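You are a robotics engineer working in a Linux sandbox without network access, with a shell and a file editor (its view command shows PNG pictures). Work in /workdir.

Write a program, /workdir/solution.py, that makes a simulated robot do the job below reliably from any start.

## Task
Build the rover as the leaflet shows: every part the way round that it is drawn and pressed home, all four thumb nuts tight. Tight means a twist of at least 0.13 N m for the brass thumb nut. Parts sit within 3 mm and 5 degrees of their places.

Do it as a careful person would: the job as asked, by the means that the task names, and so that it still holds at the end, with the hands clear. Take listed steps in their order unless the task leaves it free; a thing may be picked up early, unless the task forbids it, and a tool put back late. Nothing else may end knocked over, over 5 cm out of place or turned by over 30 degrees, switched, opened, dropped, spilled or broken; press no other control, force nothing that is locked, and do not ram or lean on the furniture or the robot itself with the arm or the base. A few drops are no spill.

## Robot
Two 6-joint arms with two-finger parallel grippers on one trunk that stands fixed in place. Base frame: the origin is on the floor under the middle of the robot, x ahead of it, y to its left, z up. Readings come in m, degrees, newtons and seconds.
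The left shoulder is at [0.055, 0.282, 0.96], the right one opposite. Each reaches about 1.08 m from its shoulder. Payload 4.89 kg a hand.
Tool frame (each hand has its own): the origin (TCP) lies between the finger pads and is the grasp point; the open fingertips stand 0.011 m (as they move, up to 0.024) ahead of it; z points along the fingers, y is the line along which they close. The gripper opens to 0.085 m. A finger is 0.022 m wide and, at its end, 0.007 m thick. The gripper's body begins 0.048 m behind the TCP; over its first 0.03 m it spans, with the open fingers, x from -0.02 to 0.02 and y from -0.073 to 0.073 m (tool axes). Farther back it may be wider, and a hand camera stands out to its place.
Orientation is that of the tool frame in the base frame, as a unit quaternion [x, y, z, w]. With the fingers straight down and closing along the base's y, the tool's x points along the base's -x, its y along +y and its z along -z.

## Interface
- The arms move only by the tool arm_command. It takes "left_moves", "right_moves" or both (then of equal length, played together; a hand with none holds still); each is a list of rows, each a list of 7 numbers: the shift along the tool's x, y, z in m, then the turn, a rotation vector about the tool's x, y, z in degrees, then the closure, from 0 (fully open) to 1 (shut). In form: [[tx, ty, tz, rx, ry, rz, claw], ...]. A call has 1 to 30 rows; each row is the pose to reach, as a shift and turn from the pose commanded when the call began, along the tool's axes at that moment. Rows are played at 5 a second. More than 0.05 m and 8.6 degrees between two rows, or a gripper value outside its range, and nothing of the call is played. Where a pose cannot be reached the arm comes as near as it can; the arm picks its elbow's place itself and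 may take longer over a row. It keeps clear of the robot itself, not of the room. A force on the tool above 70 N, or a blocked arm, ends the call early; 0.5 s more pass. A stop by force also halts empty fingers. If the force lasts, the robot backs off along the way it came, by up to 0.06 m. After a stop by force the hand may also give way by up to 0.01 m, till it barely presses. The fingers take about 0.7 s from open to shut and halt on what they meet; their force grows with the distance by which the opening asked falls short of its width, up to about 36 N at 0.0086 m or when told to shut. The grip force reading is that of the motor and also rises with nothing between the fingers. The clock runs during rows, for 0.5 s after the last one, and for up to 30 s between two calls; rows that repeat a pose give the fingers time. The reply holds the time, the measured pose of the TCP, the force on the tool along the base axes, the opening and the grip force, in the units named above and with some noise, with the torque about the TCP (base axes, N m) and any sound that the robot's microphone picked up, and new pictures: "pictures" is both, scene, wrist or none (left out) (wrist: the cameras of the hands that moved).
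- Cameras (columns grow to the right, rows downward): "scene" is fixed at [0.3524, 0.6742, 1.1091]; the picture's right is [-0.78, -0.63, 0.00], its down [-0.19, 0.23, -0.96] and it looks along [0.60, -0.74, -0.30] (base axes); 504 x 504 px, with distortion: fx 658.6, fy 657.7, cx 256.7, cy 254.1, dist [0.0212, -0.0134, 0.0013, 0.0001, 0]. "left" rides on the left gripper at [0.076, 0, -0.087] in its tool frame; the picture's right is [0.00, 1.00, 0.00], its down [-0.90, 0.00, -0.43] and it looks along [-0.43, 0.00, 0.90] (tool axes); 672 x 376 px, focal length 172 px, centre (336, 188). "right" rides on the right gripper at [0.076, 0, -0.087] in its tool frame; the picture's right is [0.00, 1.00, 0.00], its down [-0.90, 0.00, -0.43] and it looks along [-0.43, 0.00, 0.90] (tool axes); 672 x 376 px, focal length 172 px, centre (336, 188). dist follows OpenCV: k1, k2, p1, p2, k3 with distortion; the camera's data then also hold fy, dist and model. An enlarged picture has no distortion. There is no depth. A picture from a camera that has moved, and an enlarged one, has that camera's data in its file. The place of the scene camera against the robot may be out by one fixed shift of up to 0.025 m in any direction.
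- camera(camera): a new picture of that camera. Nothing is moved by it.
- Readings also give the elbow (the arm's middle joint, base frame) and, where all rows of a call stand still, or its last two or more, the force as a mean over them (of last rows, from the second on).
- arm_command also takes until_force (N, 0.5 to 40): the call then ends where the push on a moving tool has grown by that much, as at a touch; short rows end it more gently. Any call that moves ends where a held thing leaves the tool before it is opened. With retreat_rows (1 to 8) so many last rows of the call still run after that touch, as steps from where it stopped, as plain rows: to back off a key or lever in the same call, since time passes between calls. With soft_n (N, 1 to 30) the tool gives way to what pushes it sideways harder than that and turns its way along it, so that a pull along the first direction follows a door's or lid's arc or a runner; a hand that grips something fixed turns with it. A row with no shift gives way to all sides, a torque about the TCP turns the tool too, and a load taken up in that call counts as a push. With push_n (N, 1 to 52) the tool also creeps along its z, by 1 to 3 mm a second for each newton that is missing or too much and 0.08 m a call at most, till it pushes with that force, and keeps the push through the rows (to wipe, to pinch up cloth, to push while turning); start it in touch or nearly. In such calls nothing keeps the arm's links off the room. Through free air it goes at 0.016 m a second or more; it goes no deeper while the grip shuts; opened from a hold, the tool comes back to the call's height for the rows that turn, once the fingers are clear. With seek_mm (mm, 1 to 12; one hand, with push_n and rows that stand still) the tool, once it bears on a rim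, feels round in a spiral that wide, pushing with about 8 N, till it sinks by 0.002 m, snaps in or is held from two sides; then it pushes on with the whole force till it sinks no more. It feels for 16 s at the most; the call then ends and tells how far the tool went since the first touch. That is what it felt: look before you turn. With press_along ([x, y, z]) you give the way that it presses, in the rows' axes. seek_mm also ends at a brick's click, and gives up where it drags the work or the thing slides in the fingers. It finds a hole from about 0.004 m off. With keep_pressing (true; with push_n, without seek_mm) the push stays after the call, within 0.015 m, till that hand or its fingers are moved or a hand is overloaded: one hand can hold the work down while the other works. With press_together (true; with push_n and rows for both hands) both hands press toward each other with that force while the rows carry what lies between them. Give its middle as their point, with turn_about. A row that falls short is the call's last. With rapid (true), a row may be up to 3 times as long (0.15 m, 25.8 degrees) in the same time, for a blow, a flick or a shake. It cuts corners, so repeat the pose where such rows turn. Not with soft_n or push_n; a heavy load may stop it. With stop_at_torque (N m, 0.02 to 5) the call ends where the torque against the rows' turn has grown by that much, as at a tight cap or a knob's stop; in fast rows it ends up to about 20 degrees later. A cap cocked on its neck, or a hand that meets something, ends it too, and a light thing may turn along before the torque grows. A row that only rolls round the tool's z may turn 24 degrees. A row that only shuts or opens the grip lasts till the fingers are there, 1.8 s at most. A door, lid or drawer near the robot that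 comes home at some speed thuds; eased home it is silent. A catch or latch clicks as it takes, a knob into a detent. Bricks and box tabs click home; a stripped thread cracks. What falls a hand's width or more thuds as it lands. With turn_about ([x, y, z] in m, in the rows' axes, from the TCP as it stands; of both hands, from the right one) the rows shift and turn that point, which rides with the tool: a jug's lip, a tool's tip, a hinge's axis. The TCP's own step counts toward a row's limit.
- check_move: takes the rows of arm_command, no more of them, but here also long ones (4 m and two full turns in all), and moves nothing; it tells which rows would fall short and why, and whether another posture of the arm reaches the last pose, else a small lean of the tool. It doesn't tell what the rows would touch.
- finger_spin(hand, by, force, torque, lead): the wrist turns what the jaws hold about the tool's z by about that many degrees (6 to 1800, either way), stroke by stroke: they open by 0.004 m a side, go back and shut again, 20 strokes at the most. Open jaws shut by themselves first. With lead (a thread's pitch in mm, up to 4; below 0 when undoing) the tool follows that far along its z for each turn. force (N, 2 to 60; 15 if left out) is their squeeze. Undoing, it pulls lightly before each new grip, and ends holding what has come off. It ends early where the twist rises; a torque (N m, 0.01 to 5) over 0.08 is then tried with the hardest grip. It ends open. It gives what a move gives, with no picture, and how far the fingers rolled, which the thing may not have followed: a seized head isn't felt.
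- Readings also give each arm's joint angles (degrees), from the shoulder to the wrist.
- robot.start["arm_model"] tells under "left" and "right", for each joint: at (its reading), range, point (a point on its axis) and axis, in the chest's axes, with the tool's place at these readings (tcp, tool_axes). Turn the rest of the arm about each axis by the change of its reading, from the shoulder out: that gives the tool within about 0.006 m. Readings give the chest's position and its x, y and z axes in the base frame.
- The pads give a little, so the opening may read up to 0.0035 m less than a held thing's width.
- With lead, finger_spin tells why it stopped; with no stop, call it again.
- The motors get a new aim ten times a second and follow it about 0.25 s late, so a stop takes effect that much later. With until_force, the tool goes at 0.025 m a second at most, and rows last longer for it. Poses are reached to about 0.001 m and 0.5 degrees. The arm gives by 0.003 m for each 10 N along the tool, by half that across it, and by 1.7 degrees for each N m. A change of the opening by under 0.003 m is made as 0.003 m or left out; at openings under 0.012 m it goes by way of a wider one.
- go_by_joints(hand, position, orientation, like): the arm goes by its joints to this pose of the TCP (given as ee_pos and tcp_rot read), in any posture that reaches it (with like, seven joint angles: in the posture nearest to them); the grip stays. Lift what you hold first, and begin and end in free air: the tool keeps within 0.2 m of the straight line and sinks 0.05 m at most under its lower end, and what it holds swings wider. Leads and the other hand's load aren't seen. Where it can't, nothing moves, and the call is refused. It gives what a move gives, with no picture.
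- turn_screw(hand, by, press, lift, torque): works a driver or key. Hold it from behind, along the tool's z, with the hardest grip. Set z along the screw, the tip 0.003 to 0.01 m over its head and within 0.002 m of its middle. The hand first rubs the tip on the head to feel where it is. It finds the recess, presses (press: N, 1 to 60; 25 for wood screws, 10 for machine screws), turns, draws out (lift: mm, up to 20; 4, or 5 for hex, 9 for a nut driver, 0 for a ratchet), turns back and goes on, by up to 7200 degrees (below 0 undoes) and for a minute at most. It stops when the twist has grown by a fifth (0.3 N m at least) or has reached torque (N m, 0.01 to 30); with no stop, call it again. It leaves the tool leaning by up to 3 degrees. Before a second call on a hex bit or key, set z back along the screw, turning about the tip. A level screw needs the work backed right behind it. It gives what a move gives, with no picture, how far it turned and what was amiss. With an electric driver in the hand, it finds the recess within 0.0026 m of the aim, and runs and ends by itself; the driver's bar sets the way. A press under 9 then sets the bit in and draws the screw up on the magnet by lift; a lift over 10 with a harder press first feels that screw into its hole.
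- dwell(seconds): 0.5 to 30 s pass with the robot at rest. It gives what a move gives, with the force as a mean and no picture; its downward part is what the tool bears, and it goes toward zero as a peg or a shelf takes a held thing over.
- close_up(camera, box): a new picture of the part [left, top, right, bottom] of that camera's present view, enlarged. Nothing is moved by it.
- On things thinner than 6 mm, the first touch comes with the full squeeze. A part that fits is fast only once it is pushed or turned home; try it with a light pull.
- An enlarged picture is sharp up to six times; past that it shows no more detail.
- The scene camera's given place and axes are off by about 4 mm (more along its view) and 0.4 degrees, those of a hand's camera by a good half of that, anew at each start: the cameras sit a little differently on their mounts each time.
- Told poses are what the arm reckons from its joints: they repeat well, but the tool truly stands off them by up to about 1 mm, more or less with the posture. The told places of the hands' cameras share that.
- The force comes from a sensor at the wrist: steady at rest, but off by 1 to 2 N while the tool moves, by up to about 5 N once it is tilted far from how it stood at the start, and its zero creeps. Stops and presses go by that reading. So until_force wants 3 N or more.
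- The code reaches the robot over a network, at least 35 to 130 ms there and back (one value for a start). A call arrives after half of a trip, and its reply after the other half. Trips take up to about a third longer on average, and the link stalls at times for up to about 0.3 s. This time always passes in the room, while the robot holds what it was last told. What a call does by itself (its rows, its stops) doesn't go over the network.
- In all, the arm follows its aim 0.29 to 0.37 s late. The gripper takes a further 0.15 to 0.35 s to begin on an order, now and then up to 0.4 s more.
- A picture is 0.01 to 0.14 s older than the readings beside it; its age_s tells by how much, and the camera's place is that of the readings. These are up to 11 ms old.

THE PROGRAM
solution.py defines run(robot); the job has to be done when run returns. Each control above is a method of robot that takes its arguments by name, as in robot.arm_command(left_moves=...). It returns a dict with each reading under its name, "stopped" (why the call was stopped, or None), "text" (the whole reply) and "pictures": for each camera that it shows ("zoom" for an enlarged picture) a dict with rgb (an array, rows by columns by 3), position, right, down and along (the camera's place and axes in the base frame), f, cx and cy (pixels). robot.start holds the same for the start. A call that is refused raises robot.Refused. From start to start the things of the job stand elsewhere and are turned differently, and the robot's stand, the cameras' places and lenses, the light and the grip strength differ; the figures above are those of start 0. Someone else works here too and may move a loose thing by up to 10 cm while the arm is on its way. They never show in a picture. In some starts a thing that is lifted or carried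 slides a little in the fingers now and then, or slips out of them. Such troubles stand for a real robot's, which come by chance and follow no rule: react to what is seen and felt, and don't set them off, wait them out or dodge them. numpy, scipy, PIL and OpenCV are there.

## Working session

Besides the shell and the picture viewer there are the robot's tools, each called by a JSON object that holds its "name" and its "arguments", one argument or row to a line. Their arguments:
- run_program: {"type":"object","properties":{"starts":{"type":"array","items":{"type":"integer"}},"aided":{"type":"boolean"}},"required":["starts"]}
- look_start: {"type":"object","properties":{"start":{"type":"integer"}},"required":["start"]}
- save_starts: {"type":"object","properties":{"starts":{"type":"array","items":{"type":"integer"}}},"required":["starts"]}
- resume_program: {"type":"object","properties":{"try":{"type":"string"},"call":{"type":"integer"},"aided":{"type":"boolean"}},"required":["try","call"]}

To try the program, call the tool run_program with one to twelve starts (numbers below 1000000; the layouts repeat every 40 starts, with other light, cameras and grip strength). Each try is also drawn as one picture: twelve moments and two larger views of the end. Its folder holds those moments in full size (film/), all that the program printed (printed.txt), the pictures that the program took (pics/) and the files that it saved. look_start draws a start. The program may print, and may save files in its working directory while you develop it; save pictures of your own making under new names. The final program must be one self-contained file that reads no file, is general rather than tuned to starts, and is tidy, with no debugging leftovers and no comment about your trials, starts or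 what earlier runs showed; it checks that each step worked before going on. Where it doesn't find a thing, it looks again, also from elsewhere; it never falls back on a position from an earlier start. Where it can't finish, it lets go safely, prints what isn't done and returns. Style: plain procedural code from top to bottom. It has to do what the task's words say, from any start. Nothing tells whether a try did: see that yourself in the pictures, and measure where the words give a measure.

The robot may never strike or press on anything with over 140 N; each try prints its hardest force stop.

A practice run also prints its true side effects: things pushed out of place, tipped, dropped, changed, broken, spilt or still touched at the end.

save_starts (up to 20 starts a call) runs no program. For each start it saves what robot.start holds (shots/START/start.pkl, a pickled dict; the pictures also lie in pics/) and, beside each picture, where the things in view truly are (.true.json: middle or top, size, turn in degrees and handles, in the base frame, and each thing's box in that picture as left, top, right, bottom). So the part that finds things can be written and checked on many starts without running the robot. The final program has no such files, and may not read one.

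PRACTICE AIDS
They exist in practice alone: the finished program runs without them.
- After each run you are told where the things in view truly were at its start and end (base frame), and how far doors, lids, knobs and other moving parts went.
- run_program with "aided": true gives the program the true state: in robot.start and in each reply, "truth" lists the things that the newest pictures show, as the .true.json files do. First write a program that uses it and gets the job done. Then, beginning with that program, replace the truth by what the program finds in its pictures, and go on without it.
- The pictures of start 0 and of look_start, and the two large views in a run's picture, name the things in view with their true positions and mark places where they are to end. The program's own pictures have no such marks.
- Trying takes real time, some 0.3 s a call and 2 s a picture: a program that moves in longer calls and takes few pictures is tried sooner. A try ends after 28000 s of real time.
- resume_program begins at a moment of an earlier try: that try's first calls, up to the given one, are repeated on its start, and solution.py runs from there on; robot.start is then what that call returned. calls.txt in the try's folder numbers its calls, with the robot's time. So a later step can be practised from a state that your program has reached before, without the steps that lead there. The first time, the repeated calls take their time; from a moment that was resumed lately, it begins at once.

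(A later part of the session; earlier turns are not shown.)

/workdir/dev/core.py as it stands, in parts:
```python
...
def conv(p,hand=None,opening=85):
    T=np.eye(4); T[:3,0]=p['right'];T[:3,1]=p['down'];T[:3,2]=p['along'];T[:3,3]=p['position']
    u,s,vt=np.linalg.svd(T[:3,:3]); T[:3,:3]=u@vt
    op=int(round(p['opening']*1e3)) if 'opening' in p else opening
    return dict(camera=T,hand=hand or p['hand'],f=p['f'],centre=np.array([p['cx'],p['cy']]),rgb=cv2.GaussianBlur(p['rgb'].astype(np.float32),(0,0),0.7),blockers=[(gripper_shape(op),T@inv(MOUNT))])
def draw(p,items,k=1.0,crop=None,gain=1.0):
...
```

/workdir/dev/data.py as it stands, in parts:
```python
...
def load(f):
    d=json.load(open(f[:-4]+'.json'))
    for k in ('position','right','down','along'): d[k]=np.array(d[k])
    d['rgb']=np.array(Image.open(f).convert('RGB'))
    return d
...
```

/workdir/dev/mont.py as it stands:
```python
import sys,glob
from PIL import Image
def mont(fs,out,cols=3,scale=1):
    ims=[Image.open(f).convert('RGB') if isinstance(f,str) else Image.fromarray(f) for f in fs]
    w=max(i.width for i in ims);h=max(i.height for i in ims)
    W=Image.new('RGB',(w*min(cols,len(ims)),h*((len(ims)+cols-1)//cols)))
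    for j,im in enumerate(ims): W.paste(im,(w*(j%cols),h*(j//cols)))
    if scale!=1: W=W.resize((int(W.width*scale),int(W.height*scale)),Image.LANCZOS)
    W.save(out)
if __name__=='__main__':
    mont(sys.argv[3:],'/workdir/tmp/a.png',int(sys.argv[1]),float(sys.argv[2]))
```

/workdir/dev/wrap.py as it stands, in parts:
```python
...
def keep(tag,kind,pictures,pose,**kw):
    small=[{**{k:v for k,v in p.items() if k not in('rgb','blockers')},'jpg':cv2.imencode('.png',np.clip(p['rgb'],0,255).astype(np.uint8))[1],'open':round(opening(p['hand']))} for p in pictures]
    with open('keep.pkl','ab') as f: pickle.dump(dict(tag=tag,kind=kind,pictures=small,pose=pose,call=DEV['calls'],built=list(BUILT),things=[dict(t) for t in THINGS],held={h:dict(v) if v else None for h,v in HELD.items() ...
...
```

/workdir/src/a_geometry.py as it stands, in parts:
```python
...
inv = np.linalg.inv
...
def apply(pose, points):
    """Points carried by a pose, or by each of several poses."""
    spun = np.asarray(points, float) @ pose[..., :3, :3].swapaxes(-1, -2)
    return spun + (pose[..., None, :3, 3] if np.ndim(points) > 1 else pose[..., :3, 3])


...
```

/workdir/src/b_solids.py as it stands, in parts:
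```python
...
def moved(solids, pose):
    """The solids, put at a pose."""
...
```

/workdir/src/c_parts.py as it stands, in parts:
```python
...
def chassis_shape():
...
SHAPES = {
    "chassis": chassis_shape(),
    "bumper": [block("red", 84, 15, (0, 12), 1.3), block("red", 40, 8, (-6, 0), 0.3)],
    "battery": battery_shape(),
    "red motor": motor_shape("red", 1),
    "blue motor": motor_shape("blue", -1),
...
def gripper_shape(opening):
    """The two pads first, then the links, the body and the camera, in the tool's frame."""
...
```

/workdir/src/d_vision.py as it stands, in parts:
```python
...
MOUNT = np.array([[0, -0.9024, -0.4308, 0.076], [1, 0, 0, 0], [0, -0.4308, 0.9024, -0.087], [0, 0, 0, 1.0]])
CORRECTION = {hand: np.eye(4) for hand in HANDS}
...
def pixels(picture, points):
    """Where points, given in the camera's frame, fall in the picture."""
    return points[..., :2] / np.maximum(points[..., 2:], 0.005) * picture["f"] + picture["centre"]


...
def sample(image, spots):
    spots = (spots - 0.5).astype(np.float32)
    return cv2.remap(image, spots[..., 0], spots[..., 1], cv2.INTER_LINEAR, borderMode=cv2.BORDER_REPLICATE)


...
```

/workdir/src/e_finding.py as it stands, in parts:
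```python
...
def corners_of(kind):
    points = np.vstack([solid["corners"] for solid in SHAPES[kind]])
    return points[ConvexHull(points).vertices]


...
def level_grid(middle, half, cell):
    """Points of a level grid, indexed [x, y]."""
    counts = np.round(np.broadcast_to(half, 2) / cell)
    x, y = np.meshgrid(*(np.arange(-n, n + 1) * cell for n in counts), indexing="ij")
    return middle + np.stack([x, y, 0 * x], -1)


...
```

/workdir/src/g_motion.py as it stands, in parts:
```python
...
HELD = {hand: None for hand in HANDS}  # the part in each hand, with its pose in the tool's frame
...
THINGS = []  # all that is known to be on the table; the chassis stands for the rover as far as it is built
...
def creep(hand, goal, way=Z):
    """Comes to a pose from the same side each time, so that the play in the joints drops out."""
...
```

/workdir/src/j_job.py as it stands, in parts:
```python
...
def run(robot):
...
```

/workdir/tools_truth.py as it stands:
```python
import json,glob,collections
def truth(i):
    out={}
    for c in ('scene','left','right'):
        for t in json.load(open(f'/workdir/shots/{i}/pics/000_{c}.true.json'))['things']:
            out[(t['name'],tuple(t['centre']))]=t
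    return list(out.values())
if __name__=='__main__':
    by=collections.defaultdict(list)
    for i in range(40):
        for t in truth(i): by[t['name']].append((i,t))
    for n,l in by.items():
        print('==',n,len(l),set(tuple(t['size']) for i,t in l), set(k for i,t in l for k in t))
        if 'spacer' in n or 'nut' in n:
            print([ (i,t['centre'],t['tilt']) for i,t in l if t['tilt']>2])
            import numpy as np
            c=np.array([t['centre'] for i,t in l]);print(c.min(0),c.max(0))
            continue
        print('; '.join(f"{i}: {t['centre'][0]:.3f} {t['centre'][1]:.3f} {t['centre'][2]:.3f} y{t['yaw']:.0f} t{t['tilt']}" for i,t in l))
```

```bash
cd /workdir; grep -v '^ *\(File\|~\|\^\|else\|travel\|raise\)' runs/021_start1/log.txt | cut -c1-400 | tail -22
```

```text
 130 c91   > arm_co {'left_moves': 6, 'push_n': 40, 'press_along': [-0.0, 0.0, 1.0]} F[-10.3, 5.5, 39.2] T[0.02, 0.37, -0.01] o0.0 
 130 c91 push 40 [ 0.5 -0.  -0.7] [ 0.2  0.  -0.1]
 132 c92   > arm_co {'left_moves': 6, 'push_n': 50, 'press_along': [-0.0, -0.0, 1.0]} F[-11.3, 5.6, 50.3] T[0.08, 0.4, 0.0] o0.0 
 132 c92 pushed [ 0.6 -0.  -0.8] [ 0.2 -0.  -0.3]
 133 c94 rover [786.5  51.2 739.9] [-44.9  -0.1   0. ] 0.62
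 133 c95 seated [-0.   0.1  1. ] [ 0.1 -0.1 -0.4] 0.78
 134 c96 === MARK battery cpu 47 real 211
 140 c100 examine bumper [698.8 -86.  753.9] [ 163.2   88.9 -167.8] -> [698.7 -86.6 752.6] [176.   83.9 179.4] [0.67 0.67]
 140 c100 plan left 19.3 None tilts [45, 45] [-11.5  20.    3. ] [-135.  -90.    0.]
 158 c101   > arm_co {'left_moves': 11, 'right_moves': 11, 'rapid': True} F[0.8, -1.5, 0.1] T[0.17, 0.06, 0.13] o31.9 F[-0.2, 0.1, 0.2] T[-0.01, -0.02, -0.01] o85.2 the right forearm leant on something, up to 43 N | hardest press of base, trunk or arm so far: 42 N
 158 c102 pick bumper left width 18 32 last look [-0.  -0.6 -0.3] [-0.  0.  0.] 0.47
 160 c103   > arm_co {'left_moves': 8, 'until_force': 6} F[0.4, -1.9, 0.0] T[0.21, -0.02, 0.19] o31.9 the right forearm leant on something, up to 20 N | hardest press of base, trunk or arm so far: 42 N
 162 c104   > arm_co {'left_moves': 1} F[0.7, -1.7, 0.1] T[0.2, 0.04, 0.16] o18.7 the right forearm leant on something, up to 20 N | hardest press of base, trunk or arm so far: 42 N
 162 c104 gripped [ 0.2 -0.6  0.1] [-0.3  0.3  0.1] 18.7
 163 c105   > arm_co {'left_moves': 3} F[0.4, -1.6, -1.1] T[0.21, -0.11, 0.15] o15.6 the right forearm leant on something, up to 21 N | hardest press of base, trunk or arm so far: 42 N
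 164 c106   > arm_co {'left_moves': 13, 'rapid': True} F[1.4, -1.6, -1.7] T[0.2, -0.06, 0.13] o0.0 the right forearm leant on something, up to 20 N | hardest press of base, trunk or arm so far: 42 N | stopped in row 1 (left hand): the held thing left the tool; the commanded pose is now the measured one
 164 c106 Traceback (most recent call last):
    add_to_rover(kind, build(kind, free, depth))
    put_down(move["hand"], move["to"])
<run_path>.Trouble: the arm did not get there

 164 c106 END cpu 62 real 255
```

View /workdir/runs/021_start1/film.png

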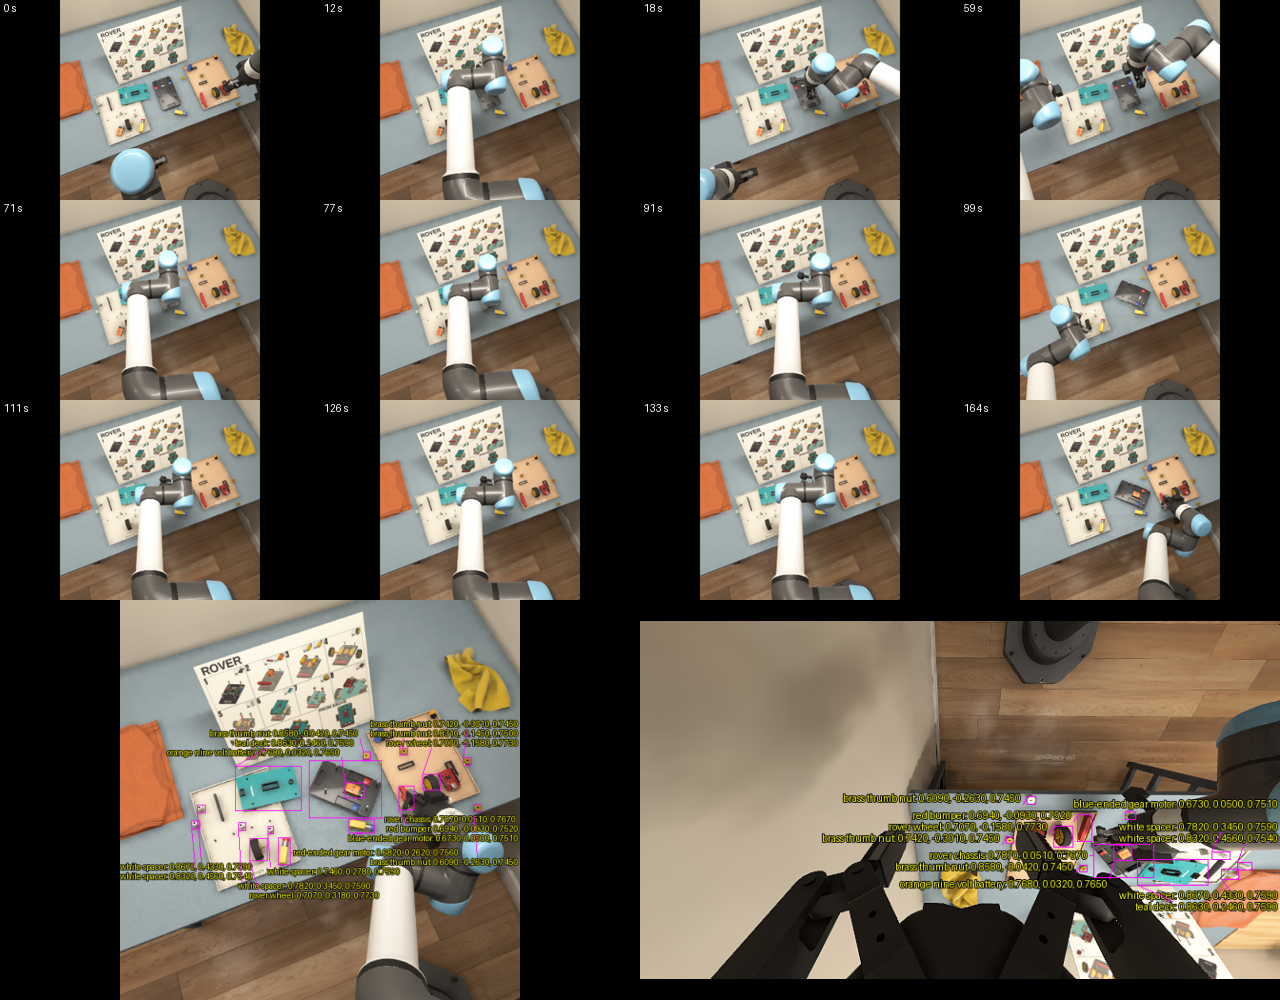

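```bash
cd /workdir; grep -n "leant" runs/021_start1/log.txt | head -2 | cut -c1-100; grep -v '^ *\(File\|~\|\^\|else\|travel\|raise\)' runs/021_start1/log.txt | cut -c1-200 | head -22; ls runs/021_start1/film
```

```text
1:   5 c4   > arm_co {'left_moves': 6, 'right_moves': 6, 'rapid': True} F[-0.4, 0.2, 0.1] T[-0.03, -
2:   8 c6   > arm_co {'left_moves': 9, 'rapid': True} F[-0.1, 0.0, -0.1] T[-0.02, -0.03, 0.0] o85.2 
   5 c4   > arm_co {'left_moves': 6, 'right_moves': 6, 'rapid': True} F[-0.4, 0.2, 0.1] T[-0.03, -0.07, 0.0] o85.2 F[0.0, 0.0, 0.0] T[0.01, 0.01, 0.01] o85.2 the right forearm leant on something, up t
   8 c6   > arm_co {'left_moves': 9, 'rapid': True} F[-0.1, 0.0, -0.1] T[-0.02, -0.03, 0.0] o85.2 the right forearm leant on something, up to 10 N
  12 c9 calibrated left [-1.2 -0.9 -3.5] [0.  0.  0.1] [804.3  80.1 740. ] [90.1  0.  -0. ] [0.5  0.57 0.51]
  20 c15 calibrated right [-1.2  0.3 -4.3] [-0.4 -0.1  0. ] [805.9  81.4 740. ] [90.1  0.   0. ] [0.56 0.57 0.52]
  28 c42 stock tan 37 lea 29 whi 27 cha 43 dec 45 whe 56 whe 49 red 57 blu 50 bat 62 boa 32 bum 55 sen 51 lam 35 nut 64 nut 55 nut 49 nut 43 spa 46 spa 44 spa 44 spa 39
  60 c44 === MARK stock cpu 42 real 119
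  63 c45   > arm_co {'left_moves': 9, 'right_moves': 9, 'rapid': True} F[0.1, 0.5, 0.0] T[-0.06, 0.01, -0.01] o85.2 F[0.3, 0.3, -0.2] T[-0.04, 0.04, 0.0] o85.2 the right forearm leant on something, up
  66 c48 examine chassis [805.9  81.4 740. ] [90.1  0.   0. ] -> [804.2  80.1 740. ] [90.1  0.   0. ] [0.51]
  66 c48 site [4.26 4.29 4.32] [785.2  51.5 740. ] [-45.   0.   0.] 8.070291937153215
  70 c50 pick chassis left width 32 37.0 last look [-0.3  0.2 -0.3] [-0.  0.  0.] 0.24
  72 c51    creep [-0.   0.1  0.7] [-0.2 -0.  -0.1]
  73 c52    creep [-0.2  0.1 -0.5] [0.2 0.1 0.2]
  74 c53    creep [-0.  -0.5 -0. ] [-0.4  0.1  0.1]
  76 c54   > arm_co {'left_moves': 6, 'until_force': 6} F[0.1, 0.4, 0.5] T[-0.05, 0.0, -0.01] o36.7 
  77 c55 gripped [ 0.7 -0.3  0.3] [ 0.1 -0.1  0.4] 31.9
  82 c58 hold chassis [-0.2  0.   0.2] [-0.1  0.1  0.1] 0.23
  86 c59   > arm_co {'left_moves': 10, 'until_force': 8} F[0.2, -0.3, 1.9] T[0.03, -0.17, -0.02] o31.9 
  86 c59 put down [ 0.4  0.5 -0.3] [-0.  0.  0.]
  91 c62 === MARK chassis cpu 45 real 157
  96 c66 examine battery [694.8 374.4 747.6] [52.9 -1.5  2.7] -> [694.  376.1 744.9] [52.5  0.4  0.5] [0.6]
  96 c66 plan left 4.7 0 tilts [0, 0] [-0.   0.  30.4] [-90.   0. 180.]
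  99 c68 pick battery left width 26 40 last look [0.  0.1 0.1] [-0.  0.  0.] 0.73
00_0s.png
01_12s.png
02_18s.png
03_59s.png
04_71s.png
05_77s.png
06_91s.png
07_99s.png
08_111s.png
09_126s.png
10_133s.png
11_164s.png
```

```bash
cd /workdir; python dev/mont.py 4 0.5 $(for i in 0 1 2 3 4 5 6 7; do echo shots/$i/pics/000_left.png shots/$i/pics/000_right.png; done); python - <<'E'
import pickle
for i in range(40):
    s=pickle.load(open(f'/workdir/shots/{i}/start.pkl','rb')); print(i,s['left_ee_pos'][:2],s['right_ee_pos'][:2],s['pictures']['scene']['position'].round(2),end=' | ' if i%2==0 else '\n')
E
```

```text
0 [0.5778, 0.2663] [0.5059, -0.2402] [0.35 0.67 1.11] | 1 [0.4785, 0.2923] [0.6333, -0.1486] [0.48 0.25 1.75]
2 [0.6557, 0.3642] [0.6625, -0.1623] [0.37 0.85 1.1 ] | 3 [0.6503, 0.4028] [0.6543, -0.2018] [0.45 0.14 1.71]
4 [0.6183, 0.1391] [0.5578, -0.2325] [0.6  0.62 1.4 ] | 5 [0.5628, 0.2041] [0.6967, -0.2756] [0.53 0.69 1.35]
6 [0.5224, 0.2035] [0.7044, -0.3318] [0.6  0.52 1.5 ] | 7 [0.6866, 0.3286] [0.6202, -0.2258] [0.45 0.05 1.73]
8 [0.6224, 0.1124] [0.6728, -0.3129] [0.45 0.63 1.41] | 9 [0.6476, 0.2432] [0.5431, -0.1386] [0.26 1.01 1.63]
10 [0.5833, 0.2361] [0.6352, -0.24] [0.56 0.07 1.77] | 11 [0.6777, 0.3758] [0.6455, -0.2073] [0.54 0.1  1.78]
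12 [0.5991, 0.299] [0.5265, -0.1929] [0.62 0.76 1.34] | 13 [0.6158, 0.4089] [0.6014, -0.24] [0.4  0.8  1.36]
14 [0.5633, 0.3433] [0.535, -0.167] [ 0.46 -0.42  1.57] | 15 [0.5304, 0.2852] [0.2878, -0.5301] [ 0.44 -0.23  1.92]
16 [0.5352, 0.167] [0.3688, -0.6412] [0.49 0.65 1.46] | 17 [0.5589, 0.2108] [0.3841, -0.6156] [ 0.4  -0.31  1.86]
18 [0.62, 0.3182] [0.5499, -0.1085] [0.54 0.05 1.81] | 19 [0.6762, 0.3343] [0.6058, -0.2278] [ 0.6  -0.24  1.73]
20 [0.5257, 0.1938] [0.7102, -0.2697] [0.46 0.65 1.44] | 21 [0.6732, 0.401] [0.5684, -0.1911] [0.44 0.08 1.77]
22 [0.6794, 0.2478] [0.719, -0.3358] [ 0.42 -0.01  1.76] | 23 [0.6684, 0.2917] [0.5788, -0.2132] [ 0.53 -0.18  1.72]
24 [0.6378, 0.1886] [0.5573, -0.326] [0.44 0.58 1.39] | 25 [0.6072, 0.4017] [0.5987, -0.1696] [0.65 0.68 1.53]
26 [0.5611, 0.1974] [0.6115, -0.2258] [0.51 0.84 1.1 ] | 27 [0.6122, 0.3012] [0.5221, -0.2066] [0.05 0.94 1.52]
28 [0.6312, 0.1896] [0.5774, -0.216] [0.16 0.88 1.6 ] | 29 [0.6279, 0.3481] [0.6048, -0.1837] [0.21 0.76 1.2 ]
30 [0.5504, 0.2988] [0.5732, -0.2058] [0.54 0.67 1.51] | 31 [0.5797, 0.344] [0.632, -0.2689] [0.4  0.81 1.15]
32 [0.5304, 0.2876] [0.5294, -0.1861] [0.62 0.71 1.52] | 33 [0.7044, 0.3343] [0.6204, -0.2536] [0.36 0.42 1.5 ]
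34 [0.6843, 0.3974] [0.5762, -0.2249] [0.12 0.63 1.37] | 35 [0.5704, 0.3364] [0.5658, -0.1935] [0.54 0.62 1.53]
36 [0.6157, 0.2377] [0.5278, -0.3326] [0.62 0.43 1.63] | 37 [0.5165, 0.3249] [0.6481, -0.2096] [0.54 0.08 1.8 ]
38 [0.6844, 0.2977] [0.5266, -0.1932] [ 0.54 -0.16  1.75] | 39 [0.6796, 0.3997] [0.5503, -0.1075] [ 0.5  -0.45  1.59]
```

View /workdir/tmp/a.png

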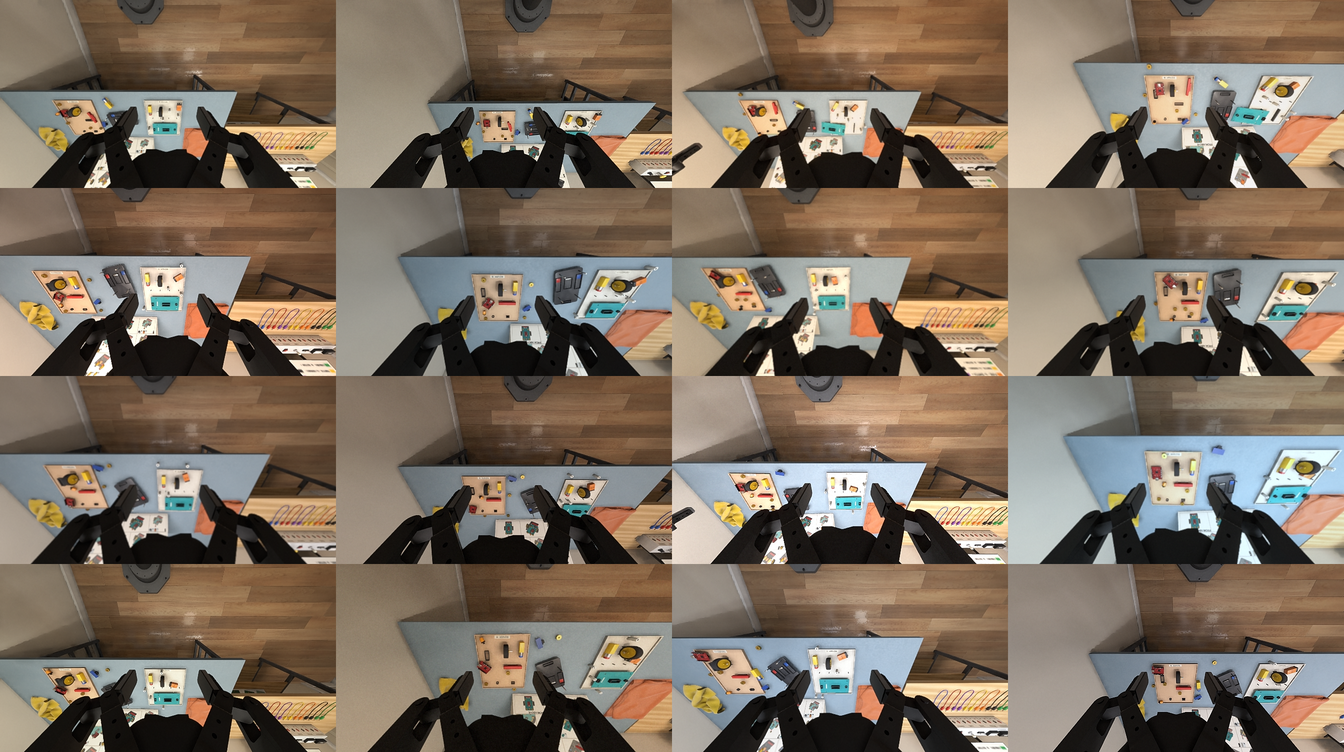

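```bash
cd /workdir/dev; python - <<'E'
from core import *
ims=[]
for i in (1,34,16,8,7,25):
    W=pickle.load(open(f'../tmp/w{i}.pkl','rb'))['things']; mid=np.mean([t['pose'][:3,3] for t in W if 'tray' in t['kind']],0)
    s=pickle.load(open(f'../shots/{i}/start.pkl','rb'))
    g=level_grid(mid,(0.55,1.1),0.0033)[::-1,::-1]
    im=np.zeros(g.shape)
    for h,sl in (('left',slice(0,333)),('right',slice(333,None))):
        p=conv(s['pictures'][h],h); im[:,sl]=sample(p['rgb'],pixels(p,apply(inv(p['camera']),g)))[:,sl]
    im=im.astype(np.uint8)
    for k in range(-10,11):
        u=int(333-k*0.1/0.0033); im[::4,u]=(255,0,0) if k%5==0 else (255,255,0)
    ims.append(im); print(i,mid)
mont(ims,'../tmp/a.png',2,1)
print([ (i,np.round(np.mean([t['pose'][:2,3] for t in pickle.load(open(f'../tmp/w{i}.pkl','rb'))['things'] if 'tray' in t['kind']],0),2).tolist()) for i in range(40)])
E
```

```text
1 [0.78 0.08 0.74]
34 [0.63 0.04 0.74]
16 [ 0.78 -0.07  0.74]
8 [ 0.73 -0.07  0.74]
7 [0.89 0.03 0.74]
25 [0.83 0.08 0.74]
[(0, [0.89, -0.02]), (1, [0.78, 0.08]), (2, [0.84, 0.07]), (3, [0.83, 0.08]), (4, [0.85, -0.07]), (5, [0.84, -0.03]), (6, [0.83, -0.07]), (7, [0.89, 0.03]), (8, [0.73, -0.07]), (9, [0.73, 0.03]), (10, [0.78, -0.02]), (11, [0.8, 0.07]), (12, [0.84, 0.03]), (13, [0.84, 0.09]), (14, [0.87, 0.02]), (15, [0.88, 0.03]), (16, [0.78, -0.07]), (17, [0.74, -0.02]), (18, [0.78, 0.08]), (19, [0.83, 0.08]), (20, [0.84, -0.02]), (21, [0.78, 0.08]), (22, [0.74, -0.01]), (23, [0.74, 0.08]), (24, [0.84, -0.07]), (25, [0.83, 0.08]), (26, [0.83, 0.02]), (27, [0.71, 0.09]), (28, [0.78, -0.02]), (29, [0.72, 0.07]), (30, [0.88, 0.09]), (31, [0.78, 0.03]), (32, [0.83, 0.03]), (33, [0.88, -0.02]), (34, [0.63, 0.04]), (35, [0.87, 0.03]), (36, [0.89, -0.06]), (37, [0.79, 0.08]), (38, [0.79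, 0.02]), (39, [0.84, 0.08])]
```

View /workdir/tmp/a.png

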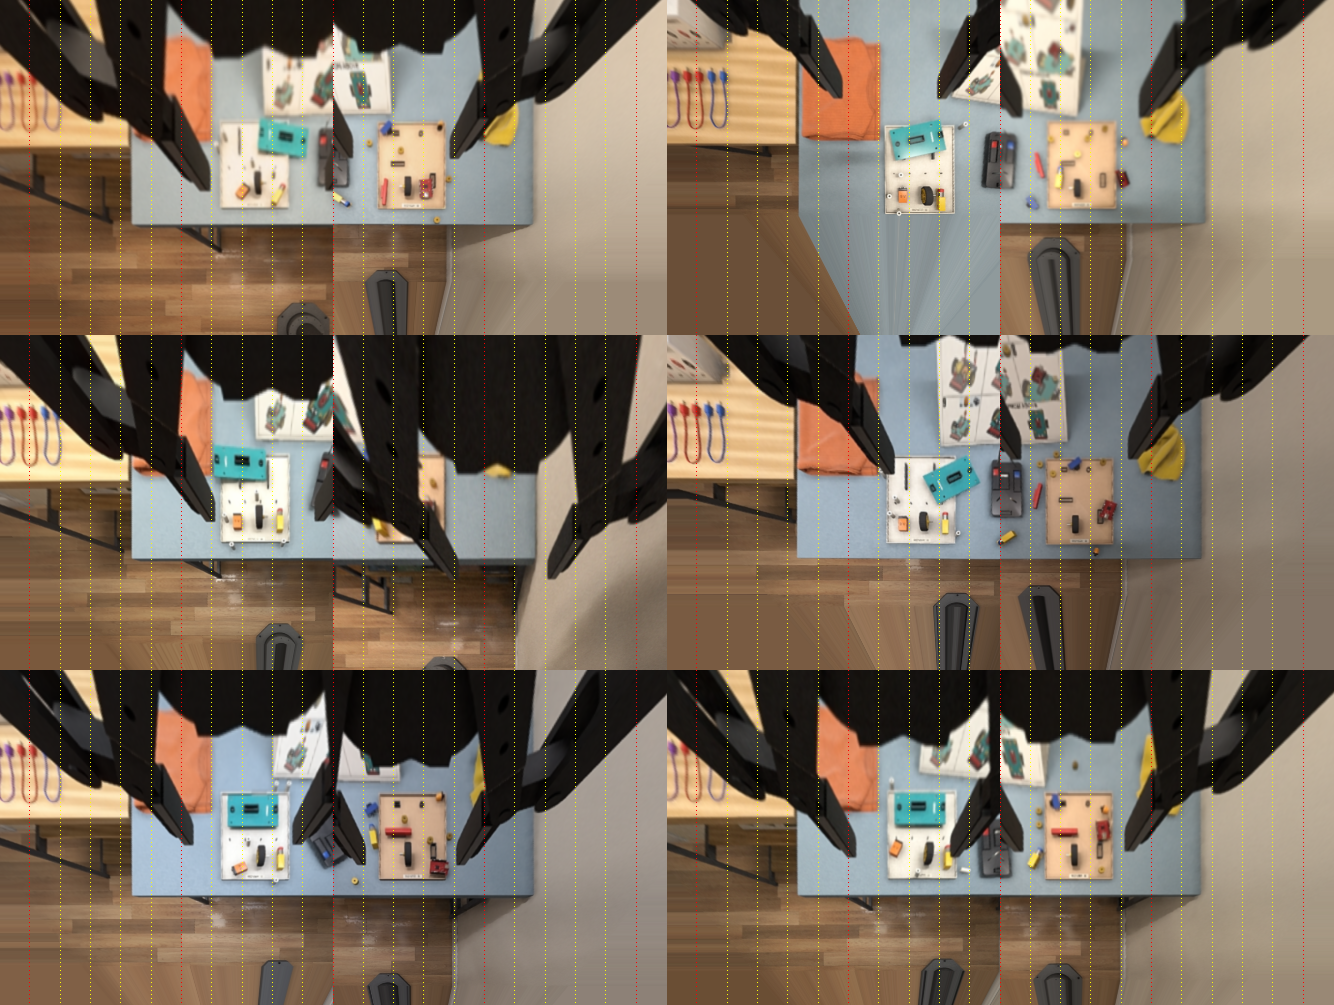

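```bash
cd /workdir/dev
cat > kv.py <<'E'
from core import *
def kept(run):
    out=[]
    with open(glob.glob(f'/workdir/runs/{run}*')[0]+'/keep.pkl' if not run.endswith('/') else f'/workdir/runs/{run}keep.pkl','rb') as f:
        while True:
            try: out.append(pickle.load(f))
            except EOFError: return out
def setup(k):
    CORRECTION.update(k['corr']); THINGS[:]=k['things']; HELD.update(k['held'])
    SHAPES['chassis']=chassis_shape()+[s for kk,t in k['built'] for s in moved(SHAPES[kk],t)]; corners_of.cache_clear()
    return [{**p,'rgb':cv2.imdecode(p['jpg'],1).astype(np.float32),'blockers':[(gripper_shape(p['open']),p['camera']@inv(MOUNT))]} for p in k['pictures']]
def show(ks,cols=3,scale=0.66,edges=True):
    ims=[]
    for k in ks:
        for p in setup(k):
            im=draw(p,[(SHAPES[k['kind']],k['pose'])] if edges and k['pose'] is not None else []).copy(); cv2.putText(im,'%s %s c%d'%(k['tag'],k['kind'],k['call']),(5,20),0,0.7,(255,0,255),2); ims.append(im)
    mont(ims,'/workdir/tmp/a.png',cols,scale)
if __name__=='__main__':
    K=kept(sys.argv[1]+'/'); a,b=int(sys.argv[2]),int(sys.argv[3]); tags=sys.argv[4].split(',') if len(sys.argv)>4 else None
    show([k for k in K if a<=k['call']<=b and (not tags or k['tag'] in tags)])
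E
python kv.py 021_start1 97 110; python -c "
import sys; sys.path.insert(0,'/workdir')
from tools_truth import truth
print([t for t in truth(1) if 'bumper' in t['name']])"
```

```text
[{'name': 'red bumper', 'centre': [0.697, -0.091, 0.752], 'size': [0.084, 0.015, 0.018], 'yaw': -5.0, 'tilt': 90, 'foot_top_z': [0.745, 0.76], 'box': [355, 156, 367, 192]}]
```

View /workdir/tmp/a.png

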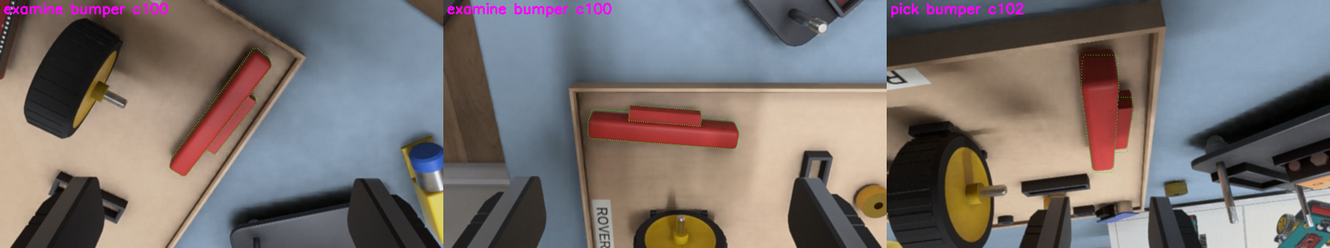

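```bash
cd /workdir; ls; ls src dev; wc -l src/*.py
```

```text
dev
pics
runs
shots
solution.py
src
start0
tmp
tools_truth.py
dev:
build.py
c1.py
core.py
data.py
det.py
e1.py
exp0.py
f1.py
f2.py
fit0.py
kin0.py
kv.py
lib0.py
m1.py
m2.py
m3.py
m4.py
m5.py
m6.py
m7.py
m8.py
m9.py
mont.py
mot1.py
p1.py
pf2.py
t1.py
t2.py
t3.py
t4.py
t5.py
v1.py
v2.py
v3.py
wrap.py
x1.py

src:
a_geometry.py
b_solids.py
c_parts.py
d_vision.py
e_finding.py
f_planning.py
g_motion.py
h_survey.py
i_handling.py
j_job.py
  111 src/a_geometry.py
  101 src/b_solids.py
  158 src/c_parts.py
  191 src/d_vision.py
  251 src/e_finding.py
  245 src/f_planning.py
  197 src/g_motion.py
  120 src/h_survey.py
  269 src/i_handling.py
   63 src/j_job.py
 1706 total
```

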